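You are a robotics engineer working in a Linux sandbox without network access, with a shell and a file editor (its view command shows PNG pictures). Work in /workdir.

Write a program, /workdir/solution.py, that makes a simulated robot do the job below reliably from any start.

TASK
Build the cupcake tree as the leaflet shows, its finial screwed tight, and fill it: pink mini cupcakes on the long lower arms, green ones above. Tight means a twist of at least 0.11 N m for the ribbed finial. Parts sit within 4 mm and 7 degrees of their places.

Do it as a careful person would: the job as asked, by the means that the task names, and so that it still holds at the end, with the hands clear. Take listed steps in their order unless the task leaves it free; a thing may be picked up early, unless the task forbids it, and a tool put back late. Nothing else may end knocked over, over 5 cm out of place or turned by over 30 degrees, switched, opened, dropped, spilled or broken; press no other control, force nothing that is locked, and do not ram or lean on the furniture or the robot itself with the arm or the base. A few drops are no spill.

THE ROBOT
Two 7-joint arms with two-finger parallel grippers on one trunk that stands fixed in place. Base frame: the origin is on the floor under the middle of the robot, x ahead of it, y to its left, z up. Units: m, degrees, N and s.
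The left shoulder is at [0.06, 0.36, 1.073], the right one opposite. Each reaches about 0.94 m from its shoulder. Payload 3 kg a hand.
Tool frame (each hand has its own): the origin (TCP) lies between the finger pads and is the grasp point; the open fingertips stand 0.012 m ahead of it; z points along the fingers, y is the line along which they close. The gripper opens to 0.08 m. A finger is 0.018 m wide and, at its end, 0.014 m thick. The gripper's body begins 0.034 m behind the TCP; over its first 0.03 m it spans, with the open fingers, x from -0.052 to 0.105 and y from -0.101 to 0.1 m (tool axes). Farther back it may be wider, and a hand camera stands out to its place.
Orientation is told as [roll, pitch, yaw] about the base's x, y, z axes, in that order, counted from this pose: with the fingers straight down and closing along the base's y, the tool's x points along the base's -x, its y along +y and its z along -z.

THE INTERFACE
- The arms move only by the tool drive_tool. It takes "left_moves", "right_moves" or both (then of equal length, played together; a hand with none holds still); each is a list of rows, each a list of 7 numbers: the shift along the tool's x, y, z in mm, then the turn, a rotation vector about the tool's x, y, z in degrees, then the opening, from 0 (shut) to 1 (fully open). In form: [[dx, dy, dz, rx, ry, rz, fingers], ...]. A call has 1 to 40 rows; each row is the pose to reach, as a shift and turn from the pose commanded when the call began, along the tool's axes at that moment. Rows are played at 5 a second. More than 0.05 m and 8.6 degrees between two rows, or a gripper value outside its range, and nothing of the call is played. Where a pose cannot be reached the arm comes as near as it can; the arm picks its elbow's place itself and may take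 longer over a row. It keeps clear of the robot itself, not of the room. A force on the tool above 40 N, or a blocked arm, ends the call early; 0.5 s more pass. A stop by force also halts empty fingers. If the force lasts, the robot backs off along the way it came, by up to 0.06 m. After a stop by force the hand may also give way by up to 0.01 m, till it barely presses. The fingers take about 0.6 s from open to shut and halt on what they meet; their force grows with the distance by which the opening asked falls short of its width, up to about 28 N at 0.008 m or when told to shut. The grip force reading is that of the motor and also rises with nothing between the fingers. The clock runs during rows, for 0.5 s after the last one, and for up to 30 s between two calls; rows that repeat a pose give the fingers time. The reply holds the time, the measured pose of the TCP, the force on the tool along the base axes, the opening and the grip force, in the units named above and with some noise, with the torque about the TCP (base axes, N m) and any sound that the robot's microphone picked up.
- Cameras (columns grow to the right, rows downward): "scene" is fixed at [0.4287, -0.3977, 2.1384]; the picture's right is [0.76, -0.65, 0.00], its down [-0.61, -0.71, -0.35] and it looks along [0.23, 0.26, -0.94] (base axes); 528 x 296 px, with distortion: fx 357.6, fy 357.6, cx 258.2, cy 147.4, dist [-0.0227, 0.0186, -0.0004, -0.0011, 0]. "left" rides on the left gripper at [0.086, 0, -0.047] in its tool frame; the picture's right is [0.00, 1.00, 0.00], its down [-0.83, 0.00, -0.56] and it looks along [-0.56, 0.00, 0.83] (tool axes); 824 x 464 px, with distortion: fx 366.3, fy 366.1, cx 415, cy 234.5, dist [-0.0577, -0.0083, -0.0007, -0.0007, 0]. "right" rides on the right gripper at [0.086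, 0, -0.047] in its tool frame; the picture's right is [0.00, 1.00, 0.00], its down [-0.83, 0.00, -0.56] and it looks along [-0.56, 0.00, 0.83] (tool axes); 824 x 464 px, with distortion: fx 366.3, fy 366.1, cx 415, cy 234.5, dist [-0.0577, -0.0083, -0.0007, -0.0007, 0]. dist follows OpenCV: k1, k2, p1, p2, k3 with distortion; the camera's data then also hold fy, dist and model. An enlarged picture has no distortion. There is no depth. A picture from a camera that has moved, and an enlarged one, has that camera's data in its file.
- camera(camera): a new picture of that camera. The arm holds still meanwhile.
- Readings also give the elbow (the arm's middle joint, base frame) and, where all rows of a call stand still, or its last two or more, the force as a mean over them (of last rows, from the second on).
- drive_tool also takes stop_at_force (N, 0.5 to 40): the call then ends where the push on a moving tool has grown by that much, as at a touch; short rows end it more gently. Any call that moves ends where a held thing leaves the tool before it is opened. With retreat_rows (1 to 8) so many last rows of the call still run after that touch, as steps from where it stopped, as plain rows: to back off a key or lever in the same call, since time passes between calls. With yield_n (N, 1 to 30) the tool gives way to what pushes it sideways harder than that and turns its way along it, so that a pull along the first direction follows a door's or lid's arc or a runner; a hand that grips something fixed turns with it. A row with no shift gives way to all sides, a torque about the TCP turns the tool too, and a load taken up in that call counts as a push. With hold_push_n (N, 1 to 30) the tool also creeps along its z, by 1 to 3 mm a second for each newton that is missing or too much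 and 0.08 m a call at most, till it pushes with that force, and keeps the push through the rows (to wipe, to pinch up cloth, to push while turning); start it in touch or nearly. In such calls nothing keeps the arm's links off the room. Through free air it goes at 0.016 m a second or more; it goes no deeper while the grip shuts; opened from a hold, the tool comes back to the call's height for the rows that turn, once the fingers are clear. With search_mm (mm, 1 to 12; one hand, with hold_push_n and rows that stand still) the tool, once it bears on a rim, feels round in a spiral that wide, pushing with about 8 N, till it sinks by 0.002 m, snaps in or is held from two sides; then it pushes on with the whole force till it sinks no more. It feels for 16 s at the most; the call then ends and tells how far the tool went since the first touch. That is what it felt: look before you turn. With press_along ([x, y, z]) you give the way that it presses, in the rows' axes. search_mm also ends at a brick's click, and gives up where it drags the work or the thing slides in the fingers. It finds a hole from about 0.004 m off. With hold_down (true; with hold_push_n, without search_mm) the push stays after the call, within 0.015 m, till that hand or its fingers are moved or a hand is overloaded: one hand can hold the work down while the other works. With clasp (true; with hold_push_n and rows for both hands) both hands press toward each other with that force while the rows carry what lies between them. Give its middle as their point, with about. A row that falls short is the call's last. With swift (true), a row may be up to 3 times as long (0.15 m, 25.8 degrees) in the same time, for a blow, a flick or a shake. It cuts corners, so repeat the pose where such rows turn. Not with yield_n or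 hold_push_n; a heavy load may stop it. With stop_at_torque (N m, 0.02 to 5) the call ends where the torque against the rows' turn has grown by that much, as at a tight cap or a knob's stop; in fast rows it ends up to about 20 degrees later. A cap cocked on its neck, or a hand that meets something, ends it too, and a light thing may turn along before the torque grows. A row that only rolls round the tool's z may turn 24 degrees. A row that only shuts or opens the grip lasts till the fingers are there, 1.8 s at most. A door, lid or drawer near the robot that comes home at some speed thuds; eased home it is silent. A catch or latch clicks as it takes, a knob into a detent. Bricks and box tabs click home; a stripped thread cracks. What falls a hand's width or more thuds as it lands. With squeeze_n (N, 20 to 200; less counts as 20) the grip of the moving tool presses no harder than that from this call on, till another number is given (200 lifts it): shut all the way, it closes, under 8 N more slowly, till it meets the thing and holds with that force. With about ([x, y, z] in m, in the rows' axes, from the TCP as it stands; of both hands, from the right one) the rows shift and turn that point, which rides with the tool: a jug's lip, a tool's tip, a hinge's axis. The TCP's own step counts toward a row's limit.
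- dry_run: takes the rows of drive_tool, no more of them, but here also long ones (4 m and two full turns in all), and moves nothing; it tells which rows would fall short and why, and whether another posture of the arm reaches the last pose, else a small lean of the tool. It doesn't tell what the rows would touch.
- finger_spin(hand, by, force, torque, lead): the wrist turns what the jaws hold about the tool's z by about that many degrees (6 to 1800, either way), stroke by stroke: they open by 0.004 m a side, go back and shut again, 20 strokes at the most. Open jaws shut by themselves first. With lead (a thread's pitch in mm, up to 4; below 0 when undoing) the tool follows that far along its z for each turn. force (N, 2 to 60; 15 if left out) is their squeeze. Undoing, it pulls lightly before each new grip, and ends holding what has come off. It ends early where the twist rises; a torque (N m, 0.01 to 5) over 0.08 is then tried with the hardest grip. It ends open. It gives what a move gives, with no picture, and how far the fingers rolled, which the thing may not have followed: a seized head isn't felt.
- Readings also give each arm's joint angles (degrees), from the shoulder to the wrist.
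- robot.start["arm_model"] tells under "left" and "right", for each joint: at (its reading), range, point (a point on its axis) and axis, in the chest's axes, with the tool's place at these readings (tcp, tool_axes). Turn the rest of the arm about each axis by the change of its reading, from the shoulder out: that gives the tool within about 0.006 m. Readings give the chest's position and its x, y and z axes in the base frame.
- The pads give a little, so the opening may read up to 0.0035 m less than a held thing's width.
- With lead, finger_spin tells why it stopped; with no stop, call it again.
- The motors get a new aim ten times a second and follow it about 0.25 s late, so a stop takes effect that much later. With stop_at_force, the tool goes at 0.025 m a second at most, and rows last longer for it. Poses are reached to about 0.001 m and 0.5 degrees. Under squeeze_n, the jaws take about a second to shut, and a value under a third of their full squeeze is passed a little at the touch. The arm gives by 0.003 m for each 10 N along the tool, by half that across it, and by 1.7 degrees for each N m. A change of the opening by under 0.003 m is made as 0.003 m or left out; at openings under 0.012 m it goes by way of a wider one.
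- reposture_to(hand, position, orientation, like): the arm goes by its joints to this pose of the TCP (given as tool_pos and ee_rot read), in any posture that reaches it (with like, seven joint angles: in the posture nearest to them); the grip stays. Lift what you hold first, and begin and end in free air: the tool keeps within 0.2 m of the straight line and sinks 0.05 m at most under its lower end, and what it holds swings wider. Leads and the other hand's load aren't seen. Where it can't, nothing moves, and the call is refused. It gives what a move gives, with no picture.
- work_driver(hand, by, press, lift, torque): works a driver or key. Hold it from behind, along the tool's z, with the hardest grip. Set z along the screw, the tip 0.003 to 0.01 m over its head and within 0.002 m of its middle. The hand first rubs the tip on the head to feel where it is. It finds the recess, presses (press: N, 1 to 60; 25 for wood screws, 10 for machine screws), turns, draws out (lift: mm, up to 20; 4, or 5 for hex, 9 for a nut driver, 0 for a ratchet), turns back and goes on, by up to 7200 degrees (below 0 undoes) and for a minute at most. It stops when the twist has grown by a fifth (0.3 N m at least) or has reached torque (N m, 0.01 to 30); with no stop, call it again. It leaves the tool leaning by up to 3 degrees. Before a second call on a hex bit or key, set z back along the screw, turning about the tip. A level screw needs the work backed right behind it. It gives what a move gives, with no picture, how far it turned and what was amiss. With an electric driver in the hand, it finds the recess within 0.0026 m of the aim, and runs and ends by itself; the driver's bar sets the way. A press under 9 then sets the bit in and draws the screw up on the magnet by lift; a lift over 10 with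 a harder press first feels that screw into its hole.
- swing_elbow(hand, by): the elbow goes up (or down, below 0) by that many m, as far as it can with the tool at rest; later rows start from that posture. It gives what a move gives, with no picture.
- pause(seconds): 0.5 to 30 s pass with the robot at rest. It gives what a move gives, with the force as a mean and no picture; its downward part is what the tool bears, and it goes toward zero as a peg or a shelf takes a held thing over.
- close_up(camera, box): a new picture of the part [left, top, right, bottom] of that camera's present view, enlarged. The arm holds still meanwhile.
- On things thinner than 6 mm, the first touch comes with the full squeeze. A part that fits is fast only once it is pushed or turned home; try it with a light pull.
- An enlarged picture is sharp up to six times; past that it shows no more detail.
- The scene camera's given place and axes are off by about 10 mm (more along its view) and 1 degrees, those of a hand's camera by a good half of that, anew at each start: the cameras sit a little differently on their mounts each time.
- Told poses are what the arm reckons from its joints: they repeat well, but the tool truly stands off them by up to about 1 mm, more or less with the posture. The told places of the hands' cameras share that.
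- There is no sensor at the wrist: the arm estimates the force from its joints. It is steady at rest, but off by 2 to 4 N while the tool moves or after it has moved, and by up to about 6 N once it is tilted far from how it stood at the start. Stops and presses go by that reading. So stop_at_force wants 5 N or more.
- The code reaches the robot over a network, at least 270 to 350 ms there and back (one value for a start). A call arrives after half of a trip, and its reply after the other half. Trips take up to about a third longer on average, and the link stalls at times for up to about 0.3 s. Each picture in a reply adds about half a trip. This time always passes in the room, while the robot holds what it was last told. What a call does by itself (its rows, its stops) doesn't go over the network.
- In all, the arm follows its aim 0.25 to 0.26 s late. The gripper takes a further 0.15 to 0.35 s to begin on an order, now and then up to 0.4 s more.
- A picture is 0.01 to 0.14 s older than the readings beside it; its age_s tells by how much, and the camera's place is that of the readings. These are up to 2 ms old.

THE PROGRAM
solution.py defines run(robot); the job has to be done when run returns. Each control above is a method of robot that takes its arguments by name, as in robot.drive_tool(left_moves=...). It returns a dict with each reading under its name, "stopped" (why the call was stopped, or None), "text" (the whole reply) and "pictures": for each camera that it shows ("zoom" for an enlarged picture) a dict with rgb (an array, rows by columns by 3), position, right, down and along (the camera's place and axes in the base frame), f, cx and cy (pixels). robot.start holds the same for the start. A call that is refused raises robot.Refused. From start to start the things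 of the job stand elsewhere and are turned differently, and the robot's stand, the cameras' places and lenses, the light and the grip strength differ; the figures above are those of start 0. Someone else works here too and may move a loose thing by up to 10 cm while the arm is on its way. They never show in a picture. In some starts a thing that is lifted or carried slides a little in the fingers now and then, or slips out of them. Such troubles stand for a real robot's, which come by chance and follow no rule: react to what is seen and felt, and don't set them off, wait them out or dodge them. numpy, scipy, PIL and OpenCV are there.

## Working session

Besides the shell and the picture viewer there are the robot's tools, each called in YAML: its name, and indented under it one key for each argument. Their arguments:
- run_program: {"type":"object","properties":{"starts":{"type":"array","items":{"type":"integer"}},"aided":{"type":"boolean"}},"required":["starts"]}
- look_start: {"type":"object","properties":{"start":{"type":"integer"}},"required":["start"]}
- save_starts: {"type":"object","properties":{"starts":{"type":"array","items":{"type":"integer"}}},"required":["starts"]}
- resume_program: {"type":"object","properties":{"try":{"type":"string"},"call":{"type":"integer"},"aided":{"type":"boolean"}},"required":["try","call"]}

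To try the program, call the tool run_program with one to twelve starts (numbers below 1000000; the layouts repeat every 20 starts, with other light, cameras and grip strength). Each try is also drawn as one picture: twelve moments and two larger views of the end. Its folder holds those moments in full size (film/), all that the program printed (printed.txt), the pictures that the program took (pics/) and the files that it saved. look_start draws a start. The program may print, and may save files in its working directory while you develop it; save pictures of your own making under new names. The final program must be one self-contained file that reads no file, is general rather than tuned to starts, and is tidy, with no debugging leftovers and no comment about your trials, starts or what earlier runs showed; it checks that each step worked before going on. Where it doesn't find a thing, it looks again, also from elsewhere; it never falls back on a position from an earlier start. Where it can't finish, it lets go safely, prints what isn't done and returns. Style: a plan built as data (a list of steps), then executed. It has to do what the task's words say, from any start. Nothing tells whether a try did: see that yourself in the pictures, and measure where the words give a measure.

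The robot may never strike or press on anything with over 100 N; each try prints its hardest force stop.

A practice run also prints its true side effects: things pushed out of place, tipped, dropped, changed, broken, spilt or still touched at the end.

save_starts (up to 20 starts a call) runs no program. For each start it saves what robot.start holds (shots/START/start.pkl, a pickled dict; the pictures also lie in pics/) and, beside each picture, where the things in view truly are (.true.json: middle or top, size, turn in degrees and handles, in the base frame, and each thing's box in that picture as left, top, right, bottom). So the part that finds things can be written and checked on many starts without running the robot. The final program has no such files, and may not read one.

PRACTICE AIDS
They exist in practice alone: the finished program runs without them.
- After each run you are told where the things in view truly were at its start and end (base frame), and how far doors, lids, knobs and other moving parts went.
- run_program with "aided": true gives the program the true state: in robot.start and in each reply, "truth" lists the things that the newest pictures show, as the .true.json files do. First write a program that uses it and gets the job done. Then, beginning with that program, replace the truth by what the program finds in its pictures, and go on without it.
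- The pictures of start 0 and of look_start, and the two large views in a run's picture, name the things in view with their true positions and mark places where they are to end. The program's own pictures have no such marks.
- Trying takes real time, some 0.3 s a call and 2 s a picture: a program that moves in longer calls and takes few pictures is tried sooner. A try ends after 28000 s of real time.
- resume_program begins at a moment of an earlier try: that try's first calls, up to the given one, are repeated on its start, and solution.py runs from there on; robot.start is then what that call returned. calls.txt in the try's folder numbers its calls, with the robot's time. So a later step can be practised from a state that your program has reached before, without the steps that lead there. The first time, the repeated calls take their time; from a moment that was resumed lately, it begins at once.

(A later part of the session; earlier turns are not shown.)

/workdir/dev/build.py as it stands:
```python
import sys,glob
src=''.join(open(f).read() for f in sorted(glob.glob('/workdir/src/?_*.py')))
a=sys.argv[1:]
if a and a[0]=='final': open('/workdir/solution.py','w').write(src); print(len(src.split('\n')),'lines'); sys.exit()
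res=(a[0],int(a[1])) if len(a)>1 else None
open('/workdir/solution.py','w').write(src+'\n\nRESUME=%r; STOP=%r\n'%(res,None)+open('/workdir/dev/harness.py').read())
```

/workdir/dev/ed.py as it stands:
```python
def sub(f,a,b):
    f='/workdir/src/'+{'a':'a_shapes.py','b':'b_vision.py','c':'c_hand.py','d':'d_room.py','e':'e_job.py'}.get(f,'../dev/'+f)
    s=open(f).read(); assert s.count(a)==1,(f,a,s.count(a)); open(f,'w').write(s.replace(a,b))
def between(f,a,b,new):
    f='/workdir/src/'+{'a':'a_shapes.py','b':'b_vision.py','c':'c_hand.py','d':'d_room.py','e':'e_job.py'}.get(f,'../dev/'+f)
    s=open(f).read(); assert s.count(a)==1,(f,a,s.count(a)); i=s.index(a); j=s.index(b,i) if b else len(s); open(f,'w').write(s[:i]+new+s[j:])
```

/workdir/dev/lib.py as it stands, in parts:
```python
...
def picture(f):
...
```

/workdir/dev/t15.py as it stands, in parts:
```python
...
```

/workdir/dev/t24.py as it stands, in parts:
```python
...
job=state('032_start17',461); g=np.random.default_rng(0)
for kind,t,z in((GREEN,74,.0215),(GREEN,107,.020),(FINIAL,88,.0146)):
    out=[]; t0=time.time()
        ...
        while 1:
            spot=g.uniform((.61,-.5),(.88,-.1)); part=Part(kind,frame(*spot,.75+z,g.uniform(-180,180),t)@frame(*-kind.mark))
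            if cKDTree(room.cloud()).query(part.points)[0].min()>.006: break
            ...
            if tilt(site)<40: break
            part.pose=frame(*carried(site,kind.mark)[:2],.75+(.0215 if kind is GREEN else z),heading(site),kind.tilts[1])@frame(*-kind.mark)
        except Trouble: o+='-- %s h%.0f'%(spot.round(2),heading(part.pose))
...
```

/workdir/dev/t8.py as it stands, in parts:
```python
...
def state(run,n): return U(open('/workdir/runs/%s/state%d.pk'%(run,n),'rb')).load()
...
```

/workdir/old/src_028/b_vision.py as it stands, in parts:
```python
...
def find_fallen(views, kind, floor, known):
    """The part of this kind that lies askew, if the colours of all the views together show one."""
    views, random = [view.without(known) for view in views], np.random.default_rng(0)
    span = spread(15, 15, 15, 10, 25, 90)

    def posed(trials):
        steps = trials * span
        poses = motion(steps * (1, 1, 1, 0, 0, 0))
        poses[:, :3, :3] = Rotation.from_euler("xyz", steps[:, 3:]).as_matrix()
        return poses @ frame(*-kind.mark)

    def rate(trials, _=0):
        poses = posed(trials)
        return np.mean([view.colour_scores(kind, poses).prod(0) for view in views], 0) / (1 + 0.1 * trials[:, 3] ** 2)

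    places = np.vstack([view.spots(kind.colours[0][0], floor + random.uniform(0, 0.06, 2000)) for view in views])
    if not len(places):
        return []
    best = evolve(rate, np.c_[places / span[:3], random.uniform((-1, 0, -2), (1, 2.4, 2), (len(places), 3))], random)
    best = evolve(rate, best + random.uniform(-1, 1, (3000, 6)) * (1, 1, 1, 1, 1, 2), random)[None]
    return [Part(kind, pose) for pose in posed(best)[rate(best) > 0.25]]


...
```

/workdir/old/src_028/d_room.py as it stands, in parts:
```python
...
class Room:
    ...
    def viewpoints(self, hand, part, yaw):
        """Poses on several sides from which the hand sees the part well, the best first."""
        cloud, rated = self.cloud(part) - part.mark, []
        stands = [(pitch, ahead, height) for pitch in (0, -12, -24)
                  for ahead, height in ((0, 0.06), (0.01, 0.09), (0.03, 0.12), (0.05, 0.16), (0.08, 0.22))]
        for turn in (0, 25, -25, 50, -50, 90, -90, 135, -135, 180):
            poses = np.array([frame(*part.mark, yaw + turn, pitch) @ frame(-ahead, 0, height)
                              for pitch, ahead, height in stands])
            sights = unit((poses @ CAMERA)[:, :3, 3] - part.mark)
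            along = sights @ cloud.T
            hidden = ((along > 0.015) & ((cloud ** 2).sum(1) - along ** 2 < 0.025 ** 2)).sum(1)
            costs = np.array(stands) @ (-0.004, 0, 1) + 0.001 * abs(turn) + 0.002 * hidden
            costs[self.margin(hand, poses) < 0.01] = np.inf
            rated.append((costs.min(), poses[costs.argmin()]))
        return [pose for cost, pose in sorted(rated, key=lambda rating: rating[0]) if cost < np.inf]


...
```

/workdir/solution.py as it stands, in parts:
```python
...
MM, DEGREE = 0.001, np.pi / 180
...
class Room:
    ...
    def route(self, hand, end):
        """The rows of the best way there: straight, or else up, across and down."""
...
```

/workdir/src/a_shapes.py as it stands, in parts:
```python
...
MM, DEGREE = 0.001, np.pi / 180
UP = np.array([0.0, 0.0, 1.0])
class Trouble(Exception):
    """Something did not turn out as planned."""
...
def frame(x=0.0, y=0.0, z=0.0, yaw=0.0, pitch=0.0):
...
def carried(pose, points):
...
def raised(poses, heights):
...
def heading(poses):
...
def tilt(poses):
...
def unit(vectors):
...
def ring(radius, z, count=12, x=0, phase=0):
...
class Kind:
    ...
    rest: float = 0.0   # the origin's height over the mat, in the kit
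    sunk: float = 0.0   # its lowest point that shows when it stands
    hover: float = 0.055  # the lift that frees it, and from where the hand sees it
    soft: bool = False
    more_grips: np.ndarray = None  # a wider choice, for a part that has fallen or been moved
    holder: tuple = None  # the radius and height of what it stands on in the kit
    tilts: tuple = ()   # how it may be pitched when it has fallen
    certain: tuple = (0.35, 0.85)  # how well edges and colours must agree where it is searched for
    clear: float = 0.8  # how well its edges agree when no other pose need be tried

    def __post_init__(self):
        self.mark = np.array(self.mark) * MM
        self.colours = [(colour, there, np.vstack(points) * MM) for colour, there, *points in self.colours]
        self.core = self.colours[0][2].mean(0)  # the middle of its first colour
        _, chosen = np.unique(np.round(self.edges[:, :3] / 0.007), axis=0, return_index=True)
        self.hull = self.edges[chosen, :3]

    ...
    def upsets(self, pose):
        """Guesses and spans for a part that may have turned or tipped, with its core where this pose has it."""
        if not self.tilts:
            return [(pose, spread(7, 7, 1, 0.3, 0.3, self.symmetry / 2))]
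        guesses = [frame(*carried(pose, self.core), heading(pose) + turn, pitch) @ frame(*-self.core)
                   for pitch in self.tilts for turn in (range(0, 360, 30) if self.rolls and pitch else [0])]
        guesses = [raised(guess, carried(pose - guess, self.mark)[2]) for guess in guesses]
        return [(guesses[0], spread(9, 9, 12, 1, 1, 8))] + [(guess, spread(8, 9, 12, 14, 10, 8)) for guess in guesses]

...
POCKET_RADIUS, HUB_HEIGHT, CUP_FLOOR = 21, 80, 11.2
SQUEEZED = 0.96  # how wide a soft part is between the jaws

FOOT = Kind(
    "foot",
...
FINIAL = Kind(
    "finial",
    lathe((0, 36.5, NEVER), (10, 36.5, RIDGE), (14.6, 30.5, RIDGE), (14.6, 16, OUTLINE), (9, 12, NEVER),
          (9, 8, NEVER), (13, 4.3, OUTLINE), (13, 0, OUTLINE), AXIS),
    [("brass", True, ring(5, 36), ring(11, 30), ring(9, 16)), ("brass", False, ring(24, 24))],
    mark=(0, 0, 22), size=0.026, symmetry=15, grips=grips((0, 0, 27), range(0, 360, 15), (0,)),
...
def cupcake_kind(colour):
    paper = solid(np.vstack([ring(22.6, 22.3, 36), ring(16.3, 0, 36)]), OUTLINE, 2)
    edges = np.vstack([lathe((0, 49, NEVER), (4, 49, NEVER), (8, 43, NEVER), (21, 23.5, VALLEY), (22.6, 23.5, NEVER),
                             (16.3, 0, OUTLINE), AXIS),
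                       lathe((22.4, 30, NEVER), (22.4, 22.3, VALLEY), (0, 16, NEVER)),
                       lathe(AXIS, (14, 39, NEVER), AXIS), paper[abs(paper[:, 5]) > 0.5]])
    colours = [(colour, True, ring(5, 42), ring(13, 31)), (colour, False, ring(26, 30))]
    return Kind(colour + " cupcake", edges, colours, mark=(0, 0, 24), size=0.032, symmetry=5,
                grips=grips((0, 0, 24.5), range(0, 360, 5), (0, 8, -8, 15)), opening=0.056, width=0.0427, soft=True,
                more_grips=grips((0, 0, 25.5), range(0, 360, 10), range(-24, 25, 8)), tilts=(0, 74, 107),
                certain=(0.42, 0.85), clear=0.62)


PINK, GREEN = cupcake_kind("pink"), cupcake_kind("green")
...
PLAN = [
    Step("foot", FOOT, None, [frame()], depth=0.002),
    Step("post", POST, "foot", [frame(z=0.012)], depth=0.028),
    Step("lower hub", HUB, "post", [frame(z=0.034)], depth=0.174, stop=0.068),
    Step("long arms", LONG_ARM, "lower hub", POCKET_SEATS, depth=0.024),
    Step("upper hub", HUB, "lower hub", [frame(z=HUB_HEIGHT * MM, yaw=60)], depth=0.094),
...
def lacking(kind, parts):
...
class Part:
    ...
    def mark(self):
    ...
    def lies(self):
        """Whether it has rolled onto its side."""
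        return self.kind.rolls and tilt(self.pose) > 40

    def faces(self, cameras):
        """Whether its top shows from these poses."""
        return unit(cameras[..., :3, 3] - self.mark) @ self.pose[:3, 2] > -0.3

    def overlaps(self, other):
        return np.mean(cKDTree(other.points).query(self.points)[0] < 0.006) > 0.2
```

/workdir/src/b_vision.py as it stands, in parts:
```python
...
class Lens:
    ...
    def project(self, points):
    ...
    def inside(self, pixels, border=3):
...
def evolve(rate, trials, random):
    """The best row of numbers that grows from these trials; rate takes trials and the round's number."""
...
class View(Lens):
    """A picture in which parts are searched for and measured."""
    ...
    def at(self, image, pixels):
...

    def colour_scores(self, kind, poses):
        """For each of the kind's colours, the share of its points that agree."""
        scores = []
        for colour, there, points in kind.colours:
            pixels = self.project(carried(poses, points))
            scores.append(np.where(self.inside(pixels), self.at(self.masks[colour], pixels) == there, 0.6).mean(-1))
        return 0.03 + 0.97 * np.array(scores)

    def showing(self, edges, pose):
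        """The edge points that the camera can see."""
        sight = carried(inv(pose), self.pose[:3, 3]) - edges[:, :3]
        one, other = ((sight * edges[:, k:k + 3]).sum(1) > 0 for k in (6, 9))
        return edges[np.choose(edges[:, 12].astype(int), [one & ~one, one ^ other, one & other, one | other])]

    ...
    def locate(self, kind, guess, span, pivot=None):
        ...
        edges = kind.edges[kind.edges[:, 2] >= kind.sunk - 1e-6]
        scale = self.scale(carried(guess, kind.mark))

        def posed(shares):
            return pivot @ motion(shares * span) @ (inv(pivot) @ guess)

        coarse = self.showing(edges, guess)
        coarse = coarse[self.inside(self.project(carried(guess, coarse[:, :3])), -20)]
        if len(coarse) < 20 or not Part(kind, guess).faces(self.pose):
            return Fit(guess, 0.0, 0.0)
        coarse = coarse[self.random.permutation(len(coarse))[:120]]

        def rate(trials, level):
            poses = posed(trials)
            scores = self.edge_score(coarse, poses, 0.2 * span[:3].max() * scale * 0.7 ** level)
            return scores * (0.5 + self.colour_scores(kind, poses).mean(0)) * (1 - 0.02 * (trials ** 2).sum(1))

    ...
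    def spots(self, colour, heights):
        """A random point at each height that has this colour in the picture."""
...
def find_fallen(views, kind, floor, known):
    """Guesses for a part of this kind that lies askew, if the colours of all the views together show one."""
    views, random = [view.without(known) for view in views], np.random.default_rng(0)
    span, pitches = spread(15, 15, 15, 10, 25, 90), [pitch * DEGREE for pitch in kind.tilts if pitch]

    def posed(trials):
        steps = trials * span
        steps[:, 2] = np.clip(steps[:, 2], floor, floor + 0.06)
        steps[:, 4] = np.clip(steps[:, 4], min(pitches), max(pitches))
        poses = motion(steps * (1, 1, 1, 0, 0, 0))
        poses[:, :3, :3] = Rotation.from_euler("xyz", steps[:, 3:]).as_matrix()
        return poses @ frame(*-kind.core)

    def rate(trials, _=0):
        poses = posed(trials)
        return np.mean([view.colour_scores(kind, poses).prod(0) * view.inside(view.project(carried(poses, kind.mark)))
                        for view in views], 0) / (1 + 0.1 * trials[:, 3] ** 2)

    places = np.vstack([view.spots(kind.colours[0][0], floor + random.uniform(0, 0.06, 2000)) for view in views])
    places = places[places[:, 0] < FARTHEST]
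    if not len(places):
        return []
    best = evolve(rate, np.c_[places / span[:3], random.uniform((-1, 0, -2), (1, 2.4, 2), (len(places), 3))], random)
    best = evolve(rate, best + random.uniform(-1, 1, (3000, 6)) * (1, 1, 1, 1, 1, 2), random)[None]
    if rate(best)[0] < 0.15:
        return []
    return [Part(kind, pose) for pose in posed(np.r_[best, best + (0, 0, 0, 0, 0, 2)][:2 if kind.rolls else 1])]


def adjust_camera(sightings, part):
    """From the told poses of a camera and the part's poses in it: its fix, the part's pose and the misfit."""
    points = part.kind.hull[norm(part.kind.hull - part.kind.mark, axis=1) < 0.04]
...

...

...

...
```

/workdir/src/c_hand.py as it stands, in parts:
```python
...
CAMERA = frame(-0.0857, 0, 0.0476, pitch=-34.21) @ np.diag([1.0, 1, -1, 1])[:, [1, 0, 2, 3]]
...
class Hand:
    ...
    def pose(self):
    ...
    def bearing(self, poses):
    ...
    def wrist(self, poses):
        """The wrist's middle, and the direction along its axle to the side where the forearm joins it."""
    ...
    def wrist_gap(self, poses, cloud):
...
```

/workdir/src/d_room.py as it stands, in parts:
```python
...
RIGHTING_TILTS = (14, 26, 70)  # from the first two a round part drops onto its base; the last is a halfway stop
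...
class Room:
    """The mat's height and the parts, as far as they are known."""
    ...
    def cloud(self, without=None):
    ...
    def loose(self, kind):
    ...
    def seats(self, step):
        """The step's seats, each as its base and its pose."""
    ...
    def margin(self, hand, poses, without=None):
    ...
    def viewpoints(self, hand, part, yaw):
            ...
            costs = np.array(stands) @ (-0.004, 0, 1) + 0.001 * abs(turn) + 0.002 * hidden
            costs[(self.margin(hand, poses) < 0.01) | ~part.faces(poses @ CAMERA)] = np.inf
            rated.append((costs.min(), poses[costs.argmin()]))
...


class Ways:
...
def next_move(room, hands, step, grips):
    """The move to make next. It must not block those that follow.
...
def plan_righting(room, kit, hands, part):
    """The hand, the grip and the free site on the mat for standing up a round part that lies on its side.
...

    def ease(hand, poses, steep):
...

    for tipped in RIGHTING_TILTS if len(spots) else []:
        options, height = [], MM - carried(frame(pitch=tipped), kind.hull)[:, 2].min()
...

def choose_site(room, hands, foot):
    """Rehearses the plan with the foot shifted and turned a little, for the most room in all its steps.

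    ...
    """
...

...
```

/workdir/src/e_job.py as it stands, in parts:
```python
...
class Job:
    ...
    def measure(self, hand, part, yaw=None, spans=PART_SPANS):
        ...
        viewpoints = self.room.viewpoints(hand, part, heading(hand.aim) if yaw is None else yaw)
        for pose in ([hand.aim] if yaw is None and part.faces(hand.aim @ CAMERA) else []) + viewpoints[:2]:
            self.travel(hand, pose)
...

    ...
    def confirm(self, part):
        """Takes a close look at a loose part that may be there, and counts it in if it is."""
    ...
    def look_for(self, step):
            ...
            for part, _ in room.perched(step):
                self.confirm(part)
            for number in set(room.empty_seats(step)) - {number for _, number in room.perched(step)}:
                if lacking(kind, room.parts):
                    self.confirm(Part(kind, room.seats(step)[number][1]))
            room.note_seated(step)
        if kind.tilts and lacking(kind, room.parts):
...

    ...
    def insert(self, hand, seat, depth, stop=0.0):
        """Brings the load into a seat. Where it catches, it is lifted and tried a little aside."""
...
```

View /workdir/pics/g1.png

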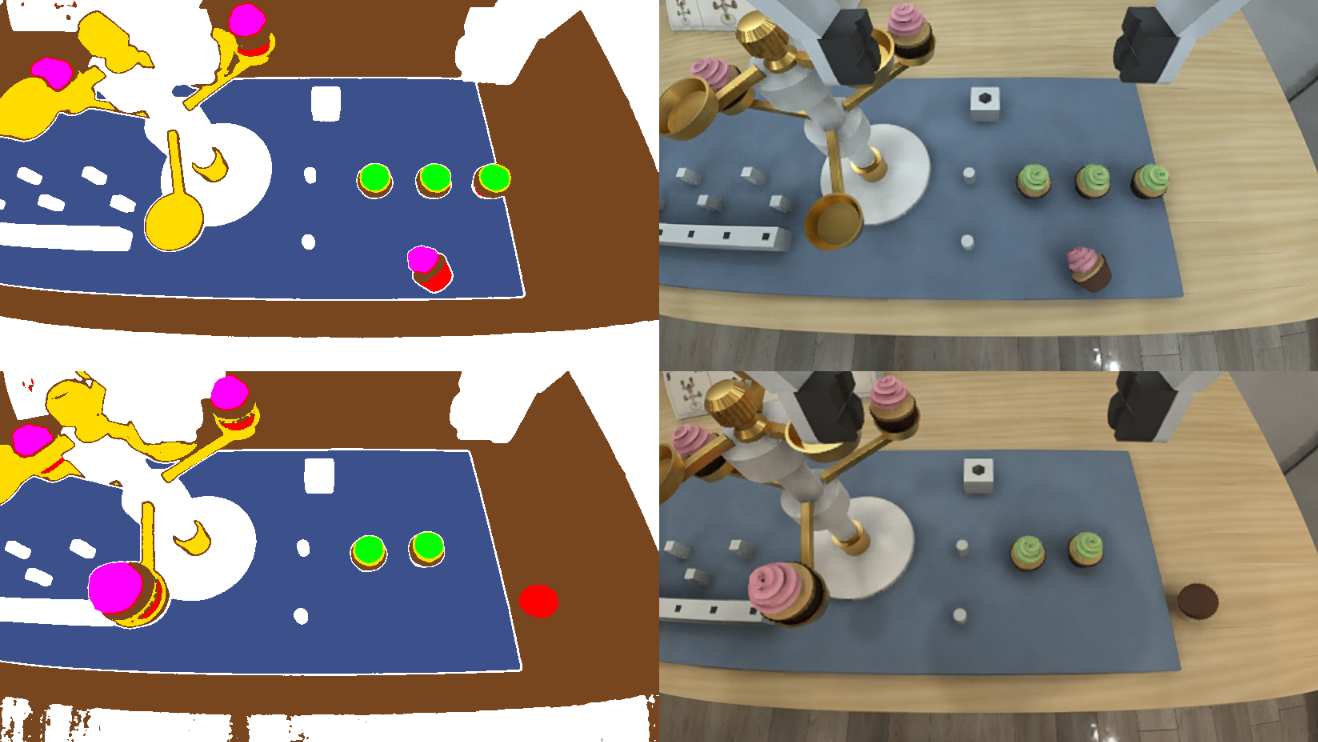

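```bash
cd /workdir; cat > /tmp/e9.py <<'EOF'
import sys; sys.path.insert(0,'/workdir/dev')
from ed import *
sub('a','tilts=(0, 74, 107),','tilts=(0, 74, 107, 130),')
between('a','    def faces(self, cameras):','    def overlaps','')
sub('d','''costs[(self.margin(hand, poses) < 0.01) | ~part.faces(poses @ CAMERA)] = np.inf''','''costs[self.margin(hand, poses) < 0.01] = np.inf''')
sub('e',''' and part.faces(hand.aim @ CAMERA)''','')
sub('b',' or not Part(kind, guess).faces(self.pose):',':')
sub('a','''    clear: float = 0.8''','''    underside: list = ()  # the colours that show when its top is turned away
    clear: float = 0.8''')
sub('a','''        self.colours = [(colour, there, np.vstack(points) * MM) for colour, there, *points in self.colours]
        self.core = self.colours[0][2].mean(0)  # the middle of its first colour
''','''        self.colours, self.underside = ([(colour, there, np.vstack(points) * MM) for colour, there, *points in side]
                                        for side in (self.colours, self.underside))
''')
sub('a','''        guesses = [frame(*carried(pose, self.core), heading(pose) + turn, pitch) @ frame(*-self.core)
''','''        pivot = self.mark if tilt(pose) > TOPPLED else self.colours[0][2].mean(0)
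        guesses = [frame(*carried(pose, pivot), heading(pose) + turn, pitch) @ frame(*-pivot)
''')
sub('a','Guesses and spans for a part that may have turned or tipped, with its core where this pose has it.','Guesses and spans for a part that was taken to have this pose, but may have turned or tipped.')
sub('a','tilt(self.pose) > 40','tilt(self.pose) > TOPPLED')
sub('a','''SQUEEZED = 0.96  # how wide a soft part is between the jaws
''','''SQUEEZED = 0.96  # how wide a soft part is between the jaws
TOPPLED = 40     # the tilt from which a round part lies on its side
''')
sub('a','''                certain=(0.42, 0.85), clear=0.62)''','''                underside=[("paper", True, ring(5, 3), ring(12, 9)), ("paper", False, ring(30, 14))],
                certain=(0.42, 0.85), clear=0.62)''')
between('b','    def colour_scores(self, kind, poses):','    def showing','''    def agreement(self, colours, poses):
        """For each of the colours, the share of its points that agree."""
        scores = []
        for colour, there, points in colours:
            pixels = self.project(carried(poses, points))
            scores.append(np.where(self.inside(pixels), self.at(self.masks[colour], pixels) == there, 0.6).mean(-1))
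        return 0.03 + 0.97 * np.array(scores)

    def colour_scores(self, kind, poses):
        scores = self.agreement(kind.colours, poses)
        if not kind.underside:
            return scores
        facing = (unit(self.pose[:3, 3] - poses[..., :3, 3]) * poses[..., :3, 2]).sum(-1)
        return np.minimum(np.where(facing > -0.1, scores, 1),
                          np.where(facing < 0.3, self.agreement(kind.underside, poses), 1))

''')
sub('b','return poses @ frame(*-kind.core)','return poses @ frame(*-kind.mark)')
sub('b','''    places = np.vstack([view.spots(kind.colours[0][0], floor + random.uniform(0, 0.06, 2000)) for view in views])
''','''    places = np.vstack([view.spots(colour, floor + random.uniform(0, 0.06, 2000))
                        for view in views for colour, *_ in kind.colours[:1] + kind.underside[:1]])
''')
sub('b','''    best = evolve(rate, np.c_[places / span[:3], random.uniform((-1, 0, -2), (1, 2.4, 2), (len(places), 3))], random)
''','''    angles = random.uniform((-span[3], min(pitches), -np.pi), (span[3], max(pitches), np.pi), (len(places), 3))
    best = evolve(rate, np.c_[places, angles] / span, random)
''')
between('b','    if rate(best)[0] < 0.15:','def adjust_camera','''    return [Part(kind, pose) for pose in posed(best)[rate(best) > 0.15]]


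''')
sub('b','Guesses for a part of this kind that lies askew','The part of this kind that lies askew')
sub('e','''                if lacking(kind, room.parts):
                    self.confirm(part)
''','''                self.confirm(part)
''')
EOF
python3 /tmp/e9.py; cd dev; cat > t27.py <<'EOF'
from t8 import *
job=state('036_start17',342); L,R=job.hands
def views(run,nums):
    out=[]
    for f in sorted(glob.glob('../runs/%s/pics/*.png'%run)):
        n,side=f.split('/')[-1][:-4].split('_')
        if nums[0]<=int(n)<=nums[1] and side in('left','right'): h=L if side=='left' else R; out.append(View(picture(f),h.fix,h.white))
    return out
if __name__=='__main__':
  for run,nums,kind,others in(('035_start17',(697,712),GREEN,[(.731,-.274),(.734,-.345)]),):
    V=views(run,nums); known=[p for p in job.room.parts if p.seat]+[Part(GREEN,frame(*o,.75)) for o in others]+[Part(PINK,s) for _,s in job.room.seats(PLAN[7])]
    t=time.time(); print(len(V),[(p.mark*1000,tilt(p.pose),heading(p.pose)) for p in find_fallen(V,kind,.75,known)],time.time()-t)
EOF
python3 t27.py; python3 t15.py 021_start3 029_start17 2>&1 | cut -c1-260; ls ../runs/036_start17/pics | grep png | tail -42 | tr '\n' ' '; time python3 t25.py
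```

```text
8 [(array([ 665.86, -482.46,  761.43]), np.float64(129.99999999999625), np.float64(-89.0738192440678))] 0.8753097057342529
021_start3 long arm 9 0.0 true 0.61 1s [(array([ 1.76,  1.33, -3.82]), array([ 0.34,  8.  , -0.  ]))]
021_start3 long arm 15 1.0 true 0.75 1s [(array([-0.43, -0.35, -4.03]), array([ 0.  , 13.99,  0.53]))]
021_start3 short arm 50 -7.0 true 0.34 1s [(array([-3.85, 10.31,  4.46]), array([ 8.26, 43.96,  0.23]))]
none missing 1
none missing 1
029_start17 green cupcake 74 -61.0 true 0.20 1s [(array([ 5.89, -1.94, -4.56]), array([78.46, 74.  , -0.67]))]
none missing 0
none missing 0
653_right.png 662_zoom.png 668_right.png 670_left.png 672_left.png 674_right.png 676_left.png 678_right.png 680_left.png 682_right.png 685_zoom.png 687_zoom.png 689_left.png 691_right.png 693_left.png 695_right.png 698_left.png 700_right.png 702_left.png 704_right.png 707_zoom.png 709_zoom.png 711_left.png 713_right.png 715_left.png 717_right.png 719_left.png 721_right.png 723_left.png 725_right.png 728_zoom.png 730_zoom.png 732_left.png 734_right.png 736_left.png 738_right.png 740_left.png 743_right.png 745_left.png 747_right.png 750_zoom.png 752_zoom.png pin 41 up [0.64 0.66 0.75] wide [0.67 0.69 0.76] widetilt [0. 1. 1.] lying [0.49 0.6  0.66] below clear 0 lying wins 0 0
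gre 31 up [0.66 0.69 0.74] wide [0.67 0.69 0.76] widetilt [0. 1. 1.] lying [0.53 0.66 0.69] below clear 0 lying wins 0 0
fin 9 up [0.51 0.52 0.56] wide [0.54 0.54 0.57] widetilt [0.  0.6 1. ] lying [0.43 0.56 0.61] below clear 0 lying wins 0 0
real	2m56.318s
user	5m43.939s
sys	0m2.737s
```

```bash
cd /workdir; python3 dev/build.py 024_start17 280; (echo "SEED=4; DROPS={'finial':1,'cupcake':6}"; cat dev/tip.py) >> solution.py
```

```text
(no output)
```

resume_program:
  try: "024_start17"
  call: 280
  aided: true

```text
start 17: the program ran to its end; ended at 1285 s after 270 calls; force stops 1, the hardest at 40 N; side effects: none; picture: runs/037_start17/film.png
truly, at the start (base frame, m): cupcake tree foot middle [0.795, -0.05, 0.77], turned -60.0 degrees; six-sided post middle [0.855, -0.21, 0.858], turned -90.0 degrees; arm hub middle [0.655, -0.19, 0.79], turned -90.0 degrees; long cup arm middle [0.71, 0.322, 0.778], turned 0.0 degrees; pink mini cupcake middle [0.655, -0.272, 0.774], turned -90.0 degrees; long cup arm middle [0.71, 0.214, 0.778], turned 0.0 degrees; pink mini cupcake middle [0.655, -0.347, 0.774], turned -90.0 degrees; long cup arm middle [0.71, 0.106, 0.778], turned 0.0 degrees; pink mini cupcake middle [0.655, -0.422, 0.774], turned -90.0 degrees; arm hub middle [0.743, -0.19, 0.79], turned -90.0 degrees; short cup arm middle [0.69, 0.268, 0.778], turned 0.0 degrees; green mini cupcake middle [0.73, -0.272, 0.774], turned -90.0 degrees; short cup arm middle [0.69, 0.16, 0.778], turned 0.0 degrees; green mini cupcake middle [0.73, -0.347, 0.774], turned -90.0 degrees; short cup arm middle [0.69, 0.052, 0.778], turned 0.0 degrees; green mini cupcake middle [0.73, -0.422, 0.774], turned -90.0 degrees
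truly, at the end (base frame, m): cupcake tree foot middle [0.751, -0.05, 0.77], turned -45.0 degrees; six-sided post middle [0.751, -0.05, 0.866], turned -106.0 degrees; arm hub middle [0.751, -0.05, 0.836], turned -46.0 degrees; long cup arm middle [0.677, -0.069, 0.873], turned -166.0 degrees; pink mini cupcake middle [0.781, 0.057, 0.911], turned 7.0 degrees; long cup arm middle [0.771, 0.023, 0.873], turned 74.0 degrees; pink mini cupcake middle [0.628, -0.362, 0.77], turned 20.0 degrees; long cup arm middle [0.803, -0.105, 0.873], turned -46.0 degrees; pink mini cupcake middle [0.828, -0.13, 0.91], turned -67.0 degrees; arm hub middle [0.751, -0.05, 0.916], turned -106.0 degrees; short cup arm middle [0.712, -0.01, 0.954], turned 134.0 degrees; green mini cupcake middle [0.73, -0.272, 0.774], turned -90.0 degrees; short cup arm middle [0.736, -0.104, 0.954], turned -106.0 degrees; green mini cupcake middle [0.73, -0.347, 0.774], turned -90.0 degrees; short cup arm middle [0.805, -0.036, 0.954], turned 14.0 degrees; green mini cupcake middle [0.727, -0.423, 0.774], turned -90.0 degrees
Setback: there is no free way for the right hand
Note tipped #338 cupcake [ 792. -416.  780.] 104
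Setback: injected
Note stand_up #374 pink cupcake [ 785. -381.  769.] tilt 130 heading 98
Note stood #390 [ 665. -291.  771.] tilt 74
Note stand_up #390 pink cupcake [ 665. -291.  771.] tilt 74 heading -53
Note stood #406 [ 651. -272.  774.] tilt 0
Setback: the right hand did not get where it should: stopped in row 3 (right hand): the force on the tool passed its limit at 40 N (the readings are from after the stop); the commanded pose is now the
Note tipped #516 cupcake [ 637. -393.  780.] 114
Setback: injected
Note stand_up #540 pink cupcake [ 627. -362.  770.] tilt 130 heading 100
Setback: no hand has room to stand up the pink cupcake
Note stand_up #544 pink cupcake [ 627. -362.  770.] tilt 130 heading 100
Setback: no hand has room to stand up the pink cupcake
Note stand_up #546 pink cupcake [ 627. -362.  770.] tilt 130 heading 100
Setback: no hand has room to stand up the pink cupcake
Note stand_up #548 pink cupcake [ 627. -362.  770.] tilt 130 heading 100
Setback: no hand has room to stand up the pink cupcake
Not done: pink cupcakes, green cupcakes
calls 550 time 1285.2 cpu 99 wall 1739
```

```bash
cd /workdir; grep -n -B7 -A9 "force on the tool passed" runs/037_start17/log.txt | cut -c1-190 | head -30; head -22 runs/037_start17/log.txt | cut -c1-170; grep "==" runs/037_start17/log.txt | tr '\n' ';'
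```

```text
86-  #428 long arm e0.92 c0.88 moved [ 0.7 -3.3 -0.5  0.6  0.2 -1.9] err [-0.67  0.19 -0.24] yaw -0.0 (true tilt 1) 
87-  pick right pink cupcake [ 651.29 -272.    749.94] yaw 10 lean 0
88-  #430 pink cupcake e0.79 c1.00 moved [-0.2 -0.1  0.3  0.1 -0.   0.6] err [-0.35  0.05  0.49] yaw -1.8 (true tilt 0) 
89-  #433 feel 6 N False off [-0.21  0.35  0.1 ] F [-1.5 -0.3  1.3] J7 1 model -1
90-  #435 pinch 56.4>45.5:45.3(0.0) 45.3>43.0:42.6(0.4)
91-  holds w 0.0426 f 1.1 J [  6.  29.   2. 116.  -2.  35.   1.]
92-  #437 pink cupcake held e0.94 c0.74 moved [-3.1  0.4  0.8 -0.  -4.4 -0. ] err [-4.06 -0.39  1.49] yaw -1.8 (true tilt 0) 
93:  #439 drive_tool F [-1.8, -2.0, -1.4] w 0.0426 stops so far: 1, the hardest at 40 N | stopped in row 3 (right hand): the force on the tool passed its limit a
94:Setback: the right hand did not get where it should: stopped in row 3 (right hand): the force on the tool passed its limit at 40 N (the readings are from after the stop); the commanded po
95-  #445 holds_load True
96-  #448 truth new: [('pink mini cupcake', [0.656, -0.272, 0.815], 87.0, 4)]
97-  #448 pink cupcake held e0.91 c0.69 moved [ 0.  -0.2  0.3  0.1  2.3  0. ] err [-3.96 -0.15  1.67] yaw -1.9 (true tilt 4) 
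98-  #450 feel 6 N False off [0.16 0.31 0.97] F [-0.8 -0.2  2.7] J7 -5 model -1
99-  survey floor 0.7497 17 [('pin', 654, -349, 749, -125), ('gre', 727, -422, 751, -180), ('gre', 728, -347, 751, -157), ('gre', 731, -274, 749, 2), ('pin', 652, -272, 750, -180)]
100-== pink cupcakes call 455 t 1103
101-  #459 long arm e0.93 c0.88 moved [-0.1 -0.   0.2  0.   0.1 -0. ] err [-0.58  0.2   0.  ] yaw -0.0 (true tilt 1) 
102-  pick right pink cupcake [ 651.51 -271.98  750.19] yaw 10 lean 0
103-  #461 pink cupcake e0.78 c1.00 moved [-2.7 -1.   0.1 -0.1 -0.1 -0. ] err [-0.6   0.82  0.55] yaw -1.9 (true tilt 0) 
== finial call 280 t 0
  #282 truth new: [('cupcake tree foot', [0.751, -0.05, 0.77], -45.0, 0), ('pink mini cupcake', [0.655, -0.272, 0.774], -90.0, 0), ('pink mini cupcake', [0.655, -0.347, 0
  #282 hub e0.71 c0.84 moved [-0.2 -0.1  0.1  0.1 -0.1  0.6] err [-0.55  0.66 -0.78] yaw 0.4 (true tilt 0) 
  pick right finial [ 798.35 -310.25  748.93] yaw 21 lean 0
  #284 finial e0.62 c0.97 moved [ 1.1  1.6 -0.8 -0.2  0.3 -0. ]  
  #287 feel 8 N False off [0.04 0.13 0.02] F [-0.7 -0.2  2.4] J7 -13 model -17
  holds w 0.0285 f 33.6 J [ -2.  52.   8.  76.  -8.  53. -13.]
  #290 finial held e0.72 c0.85 moved [-0.1 -0.   0.7 -0.1  1.2  0. ]  
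Setback: there is no free way for the right hand
  #290 holds_load True
  #292 finial held e0.79 c0.85 moved [-0.  -0.   0.6 -0.1  1.2  0. ]  
  #294 drive_tool F [-1.1, 0.6, 1.1] w 0.0285 stopped in row 3 (right hand): the force on the tool changed by as much as was asked; the commanded pose now l
  #294 feel 6 N True off [0.34 0.26 9.38] F [-1.1  0.6  1.1] J7 -13 model -17
  survey floor 0.7497 17 [('pin', 654, -272, 749, 1), ('pin', 653, -421, 750, -149), ('pin', 654, -349, 749, -125), ('gre', 727, -422, 751, -180), ('gre', 728, -347, 751,
== finial call 299 t 588
  #303 hub e0.73 c0.84 moved [ 0.1 -0.1 -0.1  0.   0.   0.1] err [-0.42  0.6  -0.86] yaw 0.5 (true tilt 0) 
  pick right finial [ 799.83 -309.26  748.17] yaw 21 lean 0
  #305 finial e0.60 c1.00 moved [ 0.9  0.9  0.1 -0.   0.1  0. ]  
  #308 feel 8 N False off [-0.4  -0.03  0.13] F [-0.1 -0.2  1.7] J7 -14 model -18
  holds w 0.0285 f 33.9 J [ -1.  52.   7.  75.  -7.  54. -14.]
  #311 finial held e0.77 c0.85 moved [-0.3  0.1  0.6 -0.1  1.3  0. ]  
  #313 finial held e0.75 c0.85 moved [-0.2  0.1  0.5 -0.1  1.5  0. ]  
== finial call 280 t 0;== finial call 299 t 588;== pink cupcakes call 320 t 807;== pink cupcakes call 373 t 937;== pink cupcakes call 389 t 974;== pink cupcakes call 405 t 1007;== pink cupcakes call 425 t 1044;== pink cupcakes call 455 t 1103;== pink cupcakes call 476 t 1138;== pink cupcakes call 497 t 1177;== pink cupcakes call 538 t 1264;== pink cupcakes call 543 t 1274;== pink cupcakes call 543 t 1274;== pink cupcakes call 543 t 1274;
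```

```bash
cd /workdir/dev; cat > /tmp/r.py <<'EOF'
import sys; sys.path.insert(0,'/workdir/dev')
from t8 import *
_g=np.random.default_rng(4)
for n,kind,xy,op in((280,FINIAL,(.8,-.31),0),(320,PINK,None,.043),(425,PINK,(.651,-.272),.043)):
    job=state('037_start17',n); h=job.hands[1]; h.opening=op
    part=min(job.room.loose(kind),key=lambda p:norm(p.mark[:2]-xy)) if xy else next_move(job.room,job.hands,PLAN[7],PINK.grips).part
    low=Room(job.room.floor-.03,job.room.parts); low.holders=job.room.holders
    for _ in range(400):
        spot=np.r_[_g.uniform((.63,-.43),(.84,-.2)),job.room.floor+.03]
        pose=frame(*spot,_g.uniform(-180,180),48)
        if cKDTree(job.room.cloud(part)[:,:2]).query(spot[:2])[0]>.03 and low.margin(h,raised(pose,np.array([0,.055])),part).min()>.004: break
    print(_,spot,heading(pose),h.bearing(pose),h.wrist(pose),h.wrist_gap(pose[None],job.room.cloud(part)),low.margin(h,pose[None],part))
EOF
python3 /tmp/r.py
```

```text
9 [ 0.83 -0.35  0.78] -99.44238715984226 0.7788693828685135 (array([ 0.72, -0.49,  0.92]), array([0.12, 0.66, 0.74])) [0.08] [0.01]
35 [ 0.79 -0.42  0.78] 104.20032473796135 -4.350928785702736 (array([ 0.67, -0.28,  0.91]), array([-0.09,  0.67, -0.74])) [0.04] [0.01]
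19 [ 0.66 -0.29  0.78] 140.3245222131252 6.218178921283151 (array([ 0.47, -0.25,  0.89]), array([-0.23,  0.69, -0.69])) [0.15] [0.01]
```

```bash
cd /workdir; cat > /tmp/e10.py <<'EOF'
import sys; sys.path.insert(0,'/workdir/dev')
from ed import *
between('d','    for tipped in RIGHTING_TILTS if len(spots)','def choose_site','''    for spin, tipped in product((0, 15, -15), RIGHTING_TILTS if len(spots) else []):
        options, height = [], 0.002 - carried(frame(pitch=tipped), kind.hull)[:, 2].min()
        for hand, turn, lean in product(hands, (0, 180), range(-10, 51, 6)):
            hand.opening = kind.opening
            grip = frame(*kind.mark, spin, -lean - tipped) @ frame(z=0.004, yaw=turn)
            taking, = ease(hand, part.pose @ grip[None], steep=25)
            if taking > 0:
                sites = np.array([frame(*spot + height * UP, hand.bearing(frame(*spot)) + aside, tipped)
                                  for spot in spots for aside in (60, -60, 90, -90, 120, -120, 30, -30, 0)])
                sites = sites @ frame(yaw=-spin)
                scores = np.minimum(taking, ease(hand, sites @ grip, steep=40)) - 1e-5 * np.arange(len(sites))
                options.append((scores.max(), hand, grip, sites[scores.argmax()]))
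        if any(score > 0 for score, *_ in options):
            return max(options, key=lambda option: option[0])[1:]
    raise Trouble(f"no hand has room to stand up the {kind.name}")


''')
sub('t24.py','(GREEN,107,.020),','(GREEN,107,.020),(GREEN,130,.020),')
sub('t24.py','g.uniform((.61,-.5),(.88,-.1))','g.uniform((.61,-.5),(.84,-.17))')
sub('t24.py','heading(site),kind','np.degrees(np.arctan2(site[1,2],site[0,2])),kind')
EOF
python3 /tmp/e10.py; cd dev; python3 t24.py; cat > /tmp/r.py <<'EOF'
import sys; sys.path.insert(0,'/workdir/dev')
from t8 import *
job=state('037_start17',543); part=[p for p in job.room.parts if p.lies][0]
print(Rotation.from_matrix(part.pose[:3,:3]).as_euler('ZYZ',True),[(p.kind.name,p.mark.round(3)) for p in job.room.parts if not p.seat])
h,grip,site=plan_righting(job.room,job.kit,job.hands,part); print(tilt(part.pose@grip),tilt(site@grip),tilt(site),site[:3,3])
EOF
python3 /tmp/r.py
```

```text
green cupcake 74 0.7s ['r 22/38/14 ', 'r 10/50/14 ', 'r 16/44/14 ', 'r 22/38/14 ', 'r 28/32/14 ', 'r 10/50/14 ', 'r 4/8/70 r 22/26/26 ', 'r 10/50/14 ', 'r 16/44/14 ', 'r 34/26/14 ', 'r 16/32/26 ', 'r 10/50/14 ', 'r 10/50/14 ', 'r 34/26/14 ']
green cupcake 107 2.0s ['r 23/14/70 r 22/26/26 ', 'r 23/14/70 r 22/26/26 ', 'r 17/20/70 r 22/26/26 ', 'r 49/32/26 ', 'r 11/26/70 r 22/26/26 ', 'r 11/26/70 r 34/26/14 ', '-- [ 0.81 -0.18] h165', 'r 14/38/70 r 34/26/14 ', 'r 17/20/70 r 16/44/14 ', 'r 23/14/70 r 34/26/14 ', 'r 23/14/70 r 22/26/26 ', 'r 23/14/70 r 22/26/26 ', 'l 49/32/26 ', 'r 7/44/70 r 16/44/14 ']
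green cupcake 130 1.6s ['r 22/38/70 r 34/26/14 ', 'r 16/44/70 r 34/26/14 ', 'r 22/38/70 r 34/26/14 ', 'r 22/38/70 r 34/26/14 ', 'r 22/38/70 r 16/44/14 ', '-- [ 0.7  -0.23] h46', '-- [ 0.83 -0.38] h19', 'r 34/26/70 r 22/26/26 ', 'r 22/38/70 r 34/26/14 ', 'r 22/38/70 r 34/26/14 ', 'r 22/38/70 r 34/26/14 ', 'r 10/50/70 r 34/26/14 ', 'r 16/44/70 r 16/44/14 ', 'r 22/38/70 r 16/44/14 ']
finial 88 1.7s ['r 8/26/70 r 16/2/70 r 22/4/70 r 22/4/70 ', 'r 24/50/14 ', 'r 24/50/14 ', 'r 2/20/70 r 22/4/70 r 22/4/70 r 22/4/70 ', 'r 14/32/70 r 36/26/26 ', 'r 10/8/70 r 22/4/70 r 22/4/70 r 22/4/70 ', 'r 12/50/26 ', 'r 24/50/14 ', 'r 24/50/14 ', 'r 24/50/14 ', 'r 24/50/14 ', 'r 18/44/26 ', 'r 24/50/14 ', 'r 24/50/14 ']
[109.66 129.73  15.14] [('green cupcake', array([ 0.73, -0.42,  0.78])), ('green cupcake', array([ 0.73, -0.35,  0.78])), ('green cupcake', array([ 0.73, -0.27,  0.77])), ('pink cupcake', array([ 0.63, -0.36,  0.77]))]
21.729690700107287 38.00000000000001 70.0 [ 0.65 -0.3   0.77]
```

```bash
cd /workdir; cat > /tmp/e11.py <<'EOF'
import sys; sys.path.insert(0,'/workdir/dev')
from ed import *
sub('d','''    for spin, tipped in product((0, 15, -15), RIGHTING_TILTS if len(spots) else []):''','''    level = np.arctan2(-part.pose[2, 1], -part.pose[2, 0]) / DEGREE  # the spin with which the jaws are level
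    for spin, tipped in product((level, level + 15, level - 15), RIGHTING_TILTS if len(spots) else []):''')
sub('tip.py',"""low.margin(h,raised(pose,np.array([0,.055])),part).min()>.004: break""","""low.margin(h,raised(pose,np.array([0,.055])),part).min()>.004:
                try: job.room.route(h,raised(pose,.055)); break
                except Trouble: pass""")
sub('tip.py','job.room.floor+.03]','job.room.floor+.034]')
EOF
python3 /tmp/e11.py; python3 /tmp/r.py; python3 dev/build.py 024_start17 280; (echo "SEED=5; DROPS={'finial':1,'cupcake':3}"; cat dev/tip.py) >> solution.py
```

```text
Traceback (most recent call last):
  File "/tmp/r.py", line 2, in <module>
    from t8 import *
  File "/workdir/dev/t8.py", line 2, in <module>
    class R: start=load('../shots/0/start.pkl')
  File "/workdir/dev/t8.py", line 2, in R
    class R: start=load('../shots/0/start.pkl')
                   ~~~~^^^^^^^^^^^^^^^^^^^^^^^^
  File "/workdir/dev/lib.py", line 19, in load
    def load(f): return pickle.load(open(f,'rb'))
                                    ~~~~^^^^^^^^
FileNotFoundError: [Errno 2] No such file or directory: '../shots/0/start.pkl'
```

resume_program:
  try: "024_start17"
  call: 280
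  aided: true

```text
start 17: the program ran to its end; ended at 1667 s after 447 calls; force stops 0; side effects: none; picture: runs/038_start17/film.png
truly, at the start (base frame, m): cupcake tree foot middle [0.795, -0.05, 0.77], turned -60.0 degrees; six-sided post middle [0.855, -0.21, 0.858], turned -90.0 degrees; arm hub middle [0.655, -0.19, 0.79], turned -90.0 degrees; long cup arm middle [0.71, 0.322, 0.778], turned 0.0 degrees; pink mini cupcake middle [0.655, -0.272, 0.774], turned -90.0 degrees; long cup arm middle [0.71, 0.214, 0.778], turned 0.0 degrees; pink mini cupcake middle [0.655, -0.347, 0.774], turned -90.0 degrees; long cup arm middle [0.71, 0.106, 0.778], turned 0.0 degrees; pink mini cupcake middle [0.655, -0.422, 0.774], turned -90.0 degrees; arm hub middle [0.743, -0.19, 0.79], turned -90.0 degrees; short cup arm middle [0.69, 0.268, 0.778], turned 0.0 degrees; green mini cupcake middle [0.73, -0.272, 0.774], turned -90.0 degrees; short cup arm middle [0.69, 0.16, 0.778], turned 0.0 degrees; green mini cupcake middle [0.73, -0.347, 0.774], turned -90.0 degrees; short cup arm middle [0.69, 0.052, 0.778], turned 0.0 degrees; green mini cupcake middle [0.73, -0.422, 0.774], turned -90.0 degrees
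truly, at the end (base frame, m): cupcake tree foot middle [0.751, -0.05, 0.77], turned -45.0 degrees; six-sided post middle [0.751, -0.05, 0.866], turned -105.0 degrees; arm hub middle [0.751, -0.051, 0.836], turned -44.0 degrees; long cup arm middle [0.677, -0.071, 0.873], turned -164.0 degrees; pink mini cupcake middle [0.779, 0.057, 0.911], turned 89.0 degrees; long cup arm middle [0.77, 0.023, 0.873], turned 76.0 degrees; pink mini cupcake middle [0.831, -0.129, 0.91], turned -75.0 degrees; long cup arm middle [0.805, -0.104, 0.873], turned -44.0 degrees; pink mini cupcake middle [0.644, -0.08, 0.911], turned -124.0 degrees; arm hub middle [0.751, -0.05, 0.916], turned -105.0 degrees; short cup arm middle [0.711, -0.011, 0.954], turned 135.0 degrees; green mini cupcake middle [0.732, -0.121, 0.991], turned -75.0 degrees; short cup arm middle [0.736, -0.104, 0.954], turned -105.0 degrees; green mini cupcake middle [0.7, 0.001, 0.991], turned -63.0 degrees; short cup arm middle [0.805, -0.036, 0.954], turned 15.0 degrees; green mini cupcake middle [0.821, -0.032, 0.992], turned -59.0 degrees
Note tipped #297 finial [ 832. -398.  784.] 102
Setback: injected
Note stand_up #309 finial [ 837. -371.  762.] tilt 86 heading 107
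Setback: the right hand did not get where it should: out of reach
Note stand_up #335 finial [ 795. -413.  766.] tilt 90 heading 84
Setback: the right hand did not get where it should: out of reach
Note tipped #393 cupcake [ 674. -278.  784.] 115
Setback: injected
Note stand_up #427 pink cupcake [ 678. -254.  748.] tilt 128 heading 92
Note stood #434 [ 665. -252.  771.] tilt 104
Note stand_up #434 pink cupcake [ 665. -252.  771.] tilt 104 heading 113
Note stood #449 [ 652. -270.  774.] tilt 0
Note tipped #486 cupcake [ 813. -429.  784.] -108
Setback: injected
Note stand_up #515 pink cupcake [ 835. -530.  762.] tilt 73 heading -164
Note stood #532 [ 652. -296.  774.] tilt 0
Note tipped #590 cupcake [ 652. -273.  784.] 141
Setback: injected
Note stand_up #615 pink cupcake [ 624. -257.  770.] tilt 130 heading 142
Note stood #630 [ 666. -317.  774.] tilt 71
Note stand_up #630 pink cupcake [ 666. -317.  774.] tilt 71 heading -53
Note stood #646 [ 652. -295.  774.] tilt 0
calls 727 time 1667.2 cpu 181 wall 1827
```

```bash
cd /workdir; ls; ls src dev old; wc -l src/*; ls runs | tail -5; cat dev/build.py
```

```text
dev
old
pics
runs
shots
solution.py
src
start0
tab.py
dev:
__pycache__
base.py
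bot.py
build.py
c1.py
c2.py
c3.py
c4.py
col.py
drop.py
e1.py
ed.py
exp1.py
exp2.py
exp3.py
exp4.py
geo.py
grid.py
harness.py
inj.sh
inject.py
lib.py
mont.py
t1.py
t10.py
t11.py
t12.py
t13.py
t14.py
t15.py
t16.py
t17.py
t18.py
t19.py
t2.py
t20.py
t21.py
t22.py
t23.py
t24.py
t25.py
t26.py
t27.py
t3.py
t4.py
t5.py
t6.py
t7.py
t8.py
t9.py
tip.py
vis.py

old:
solution_027.py
src_013
src_020
src_024
src_028

src:
a_shapes.py
b_vision.py
c_hand.py
d_room.py
e_job.py
  357 src/a_shapes.py
  324 src/b_vision.py
  161 src/c_hand.py
  279 src/d_room.py
  389 src/e_job.py
 1510 total
034_start17
035_start17
036_start17
037_start17
038_start17
import sys,glob
src=''.join(open(f).read() for f in sorted(glob.glob('/workdir/src/?_*.py')))
a=sys.argv[1:]
if a and a[0]=='final': open('/workdir/solution.py','w').write(src); print(len(src.split('\n')),'lines'); sys.exit()
res=(a[0],int(a[1])) if len(a)>1 else None
open('/workdir/solution.py','w').write(src+'\n\nRESUME=%r; STOP=%r\n'%(res,None)+open('/workdir/dev/harness.py').read())
```

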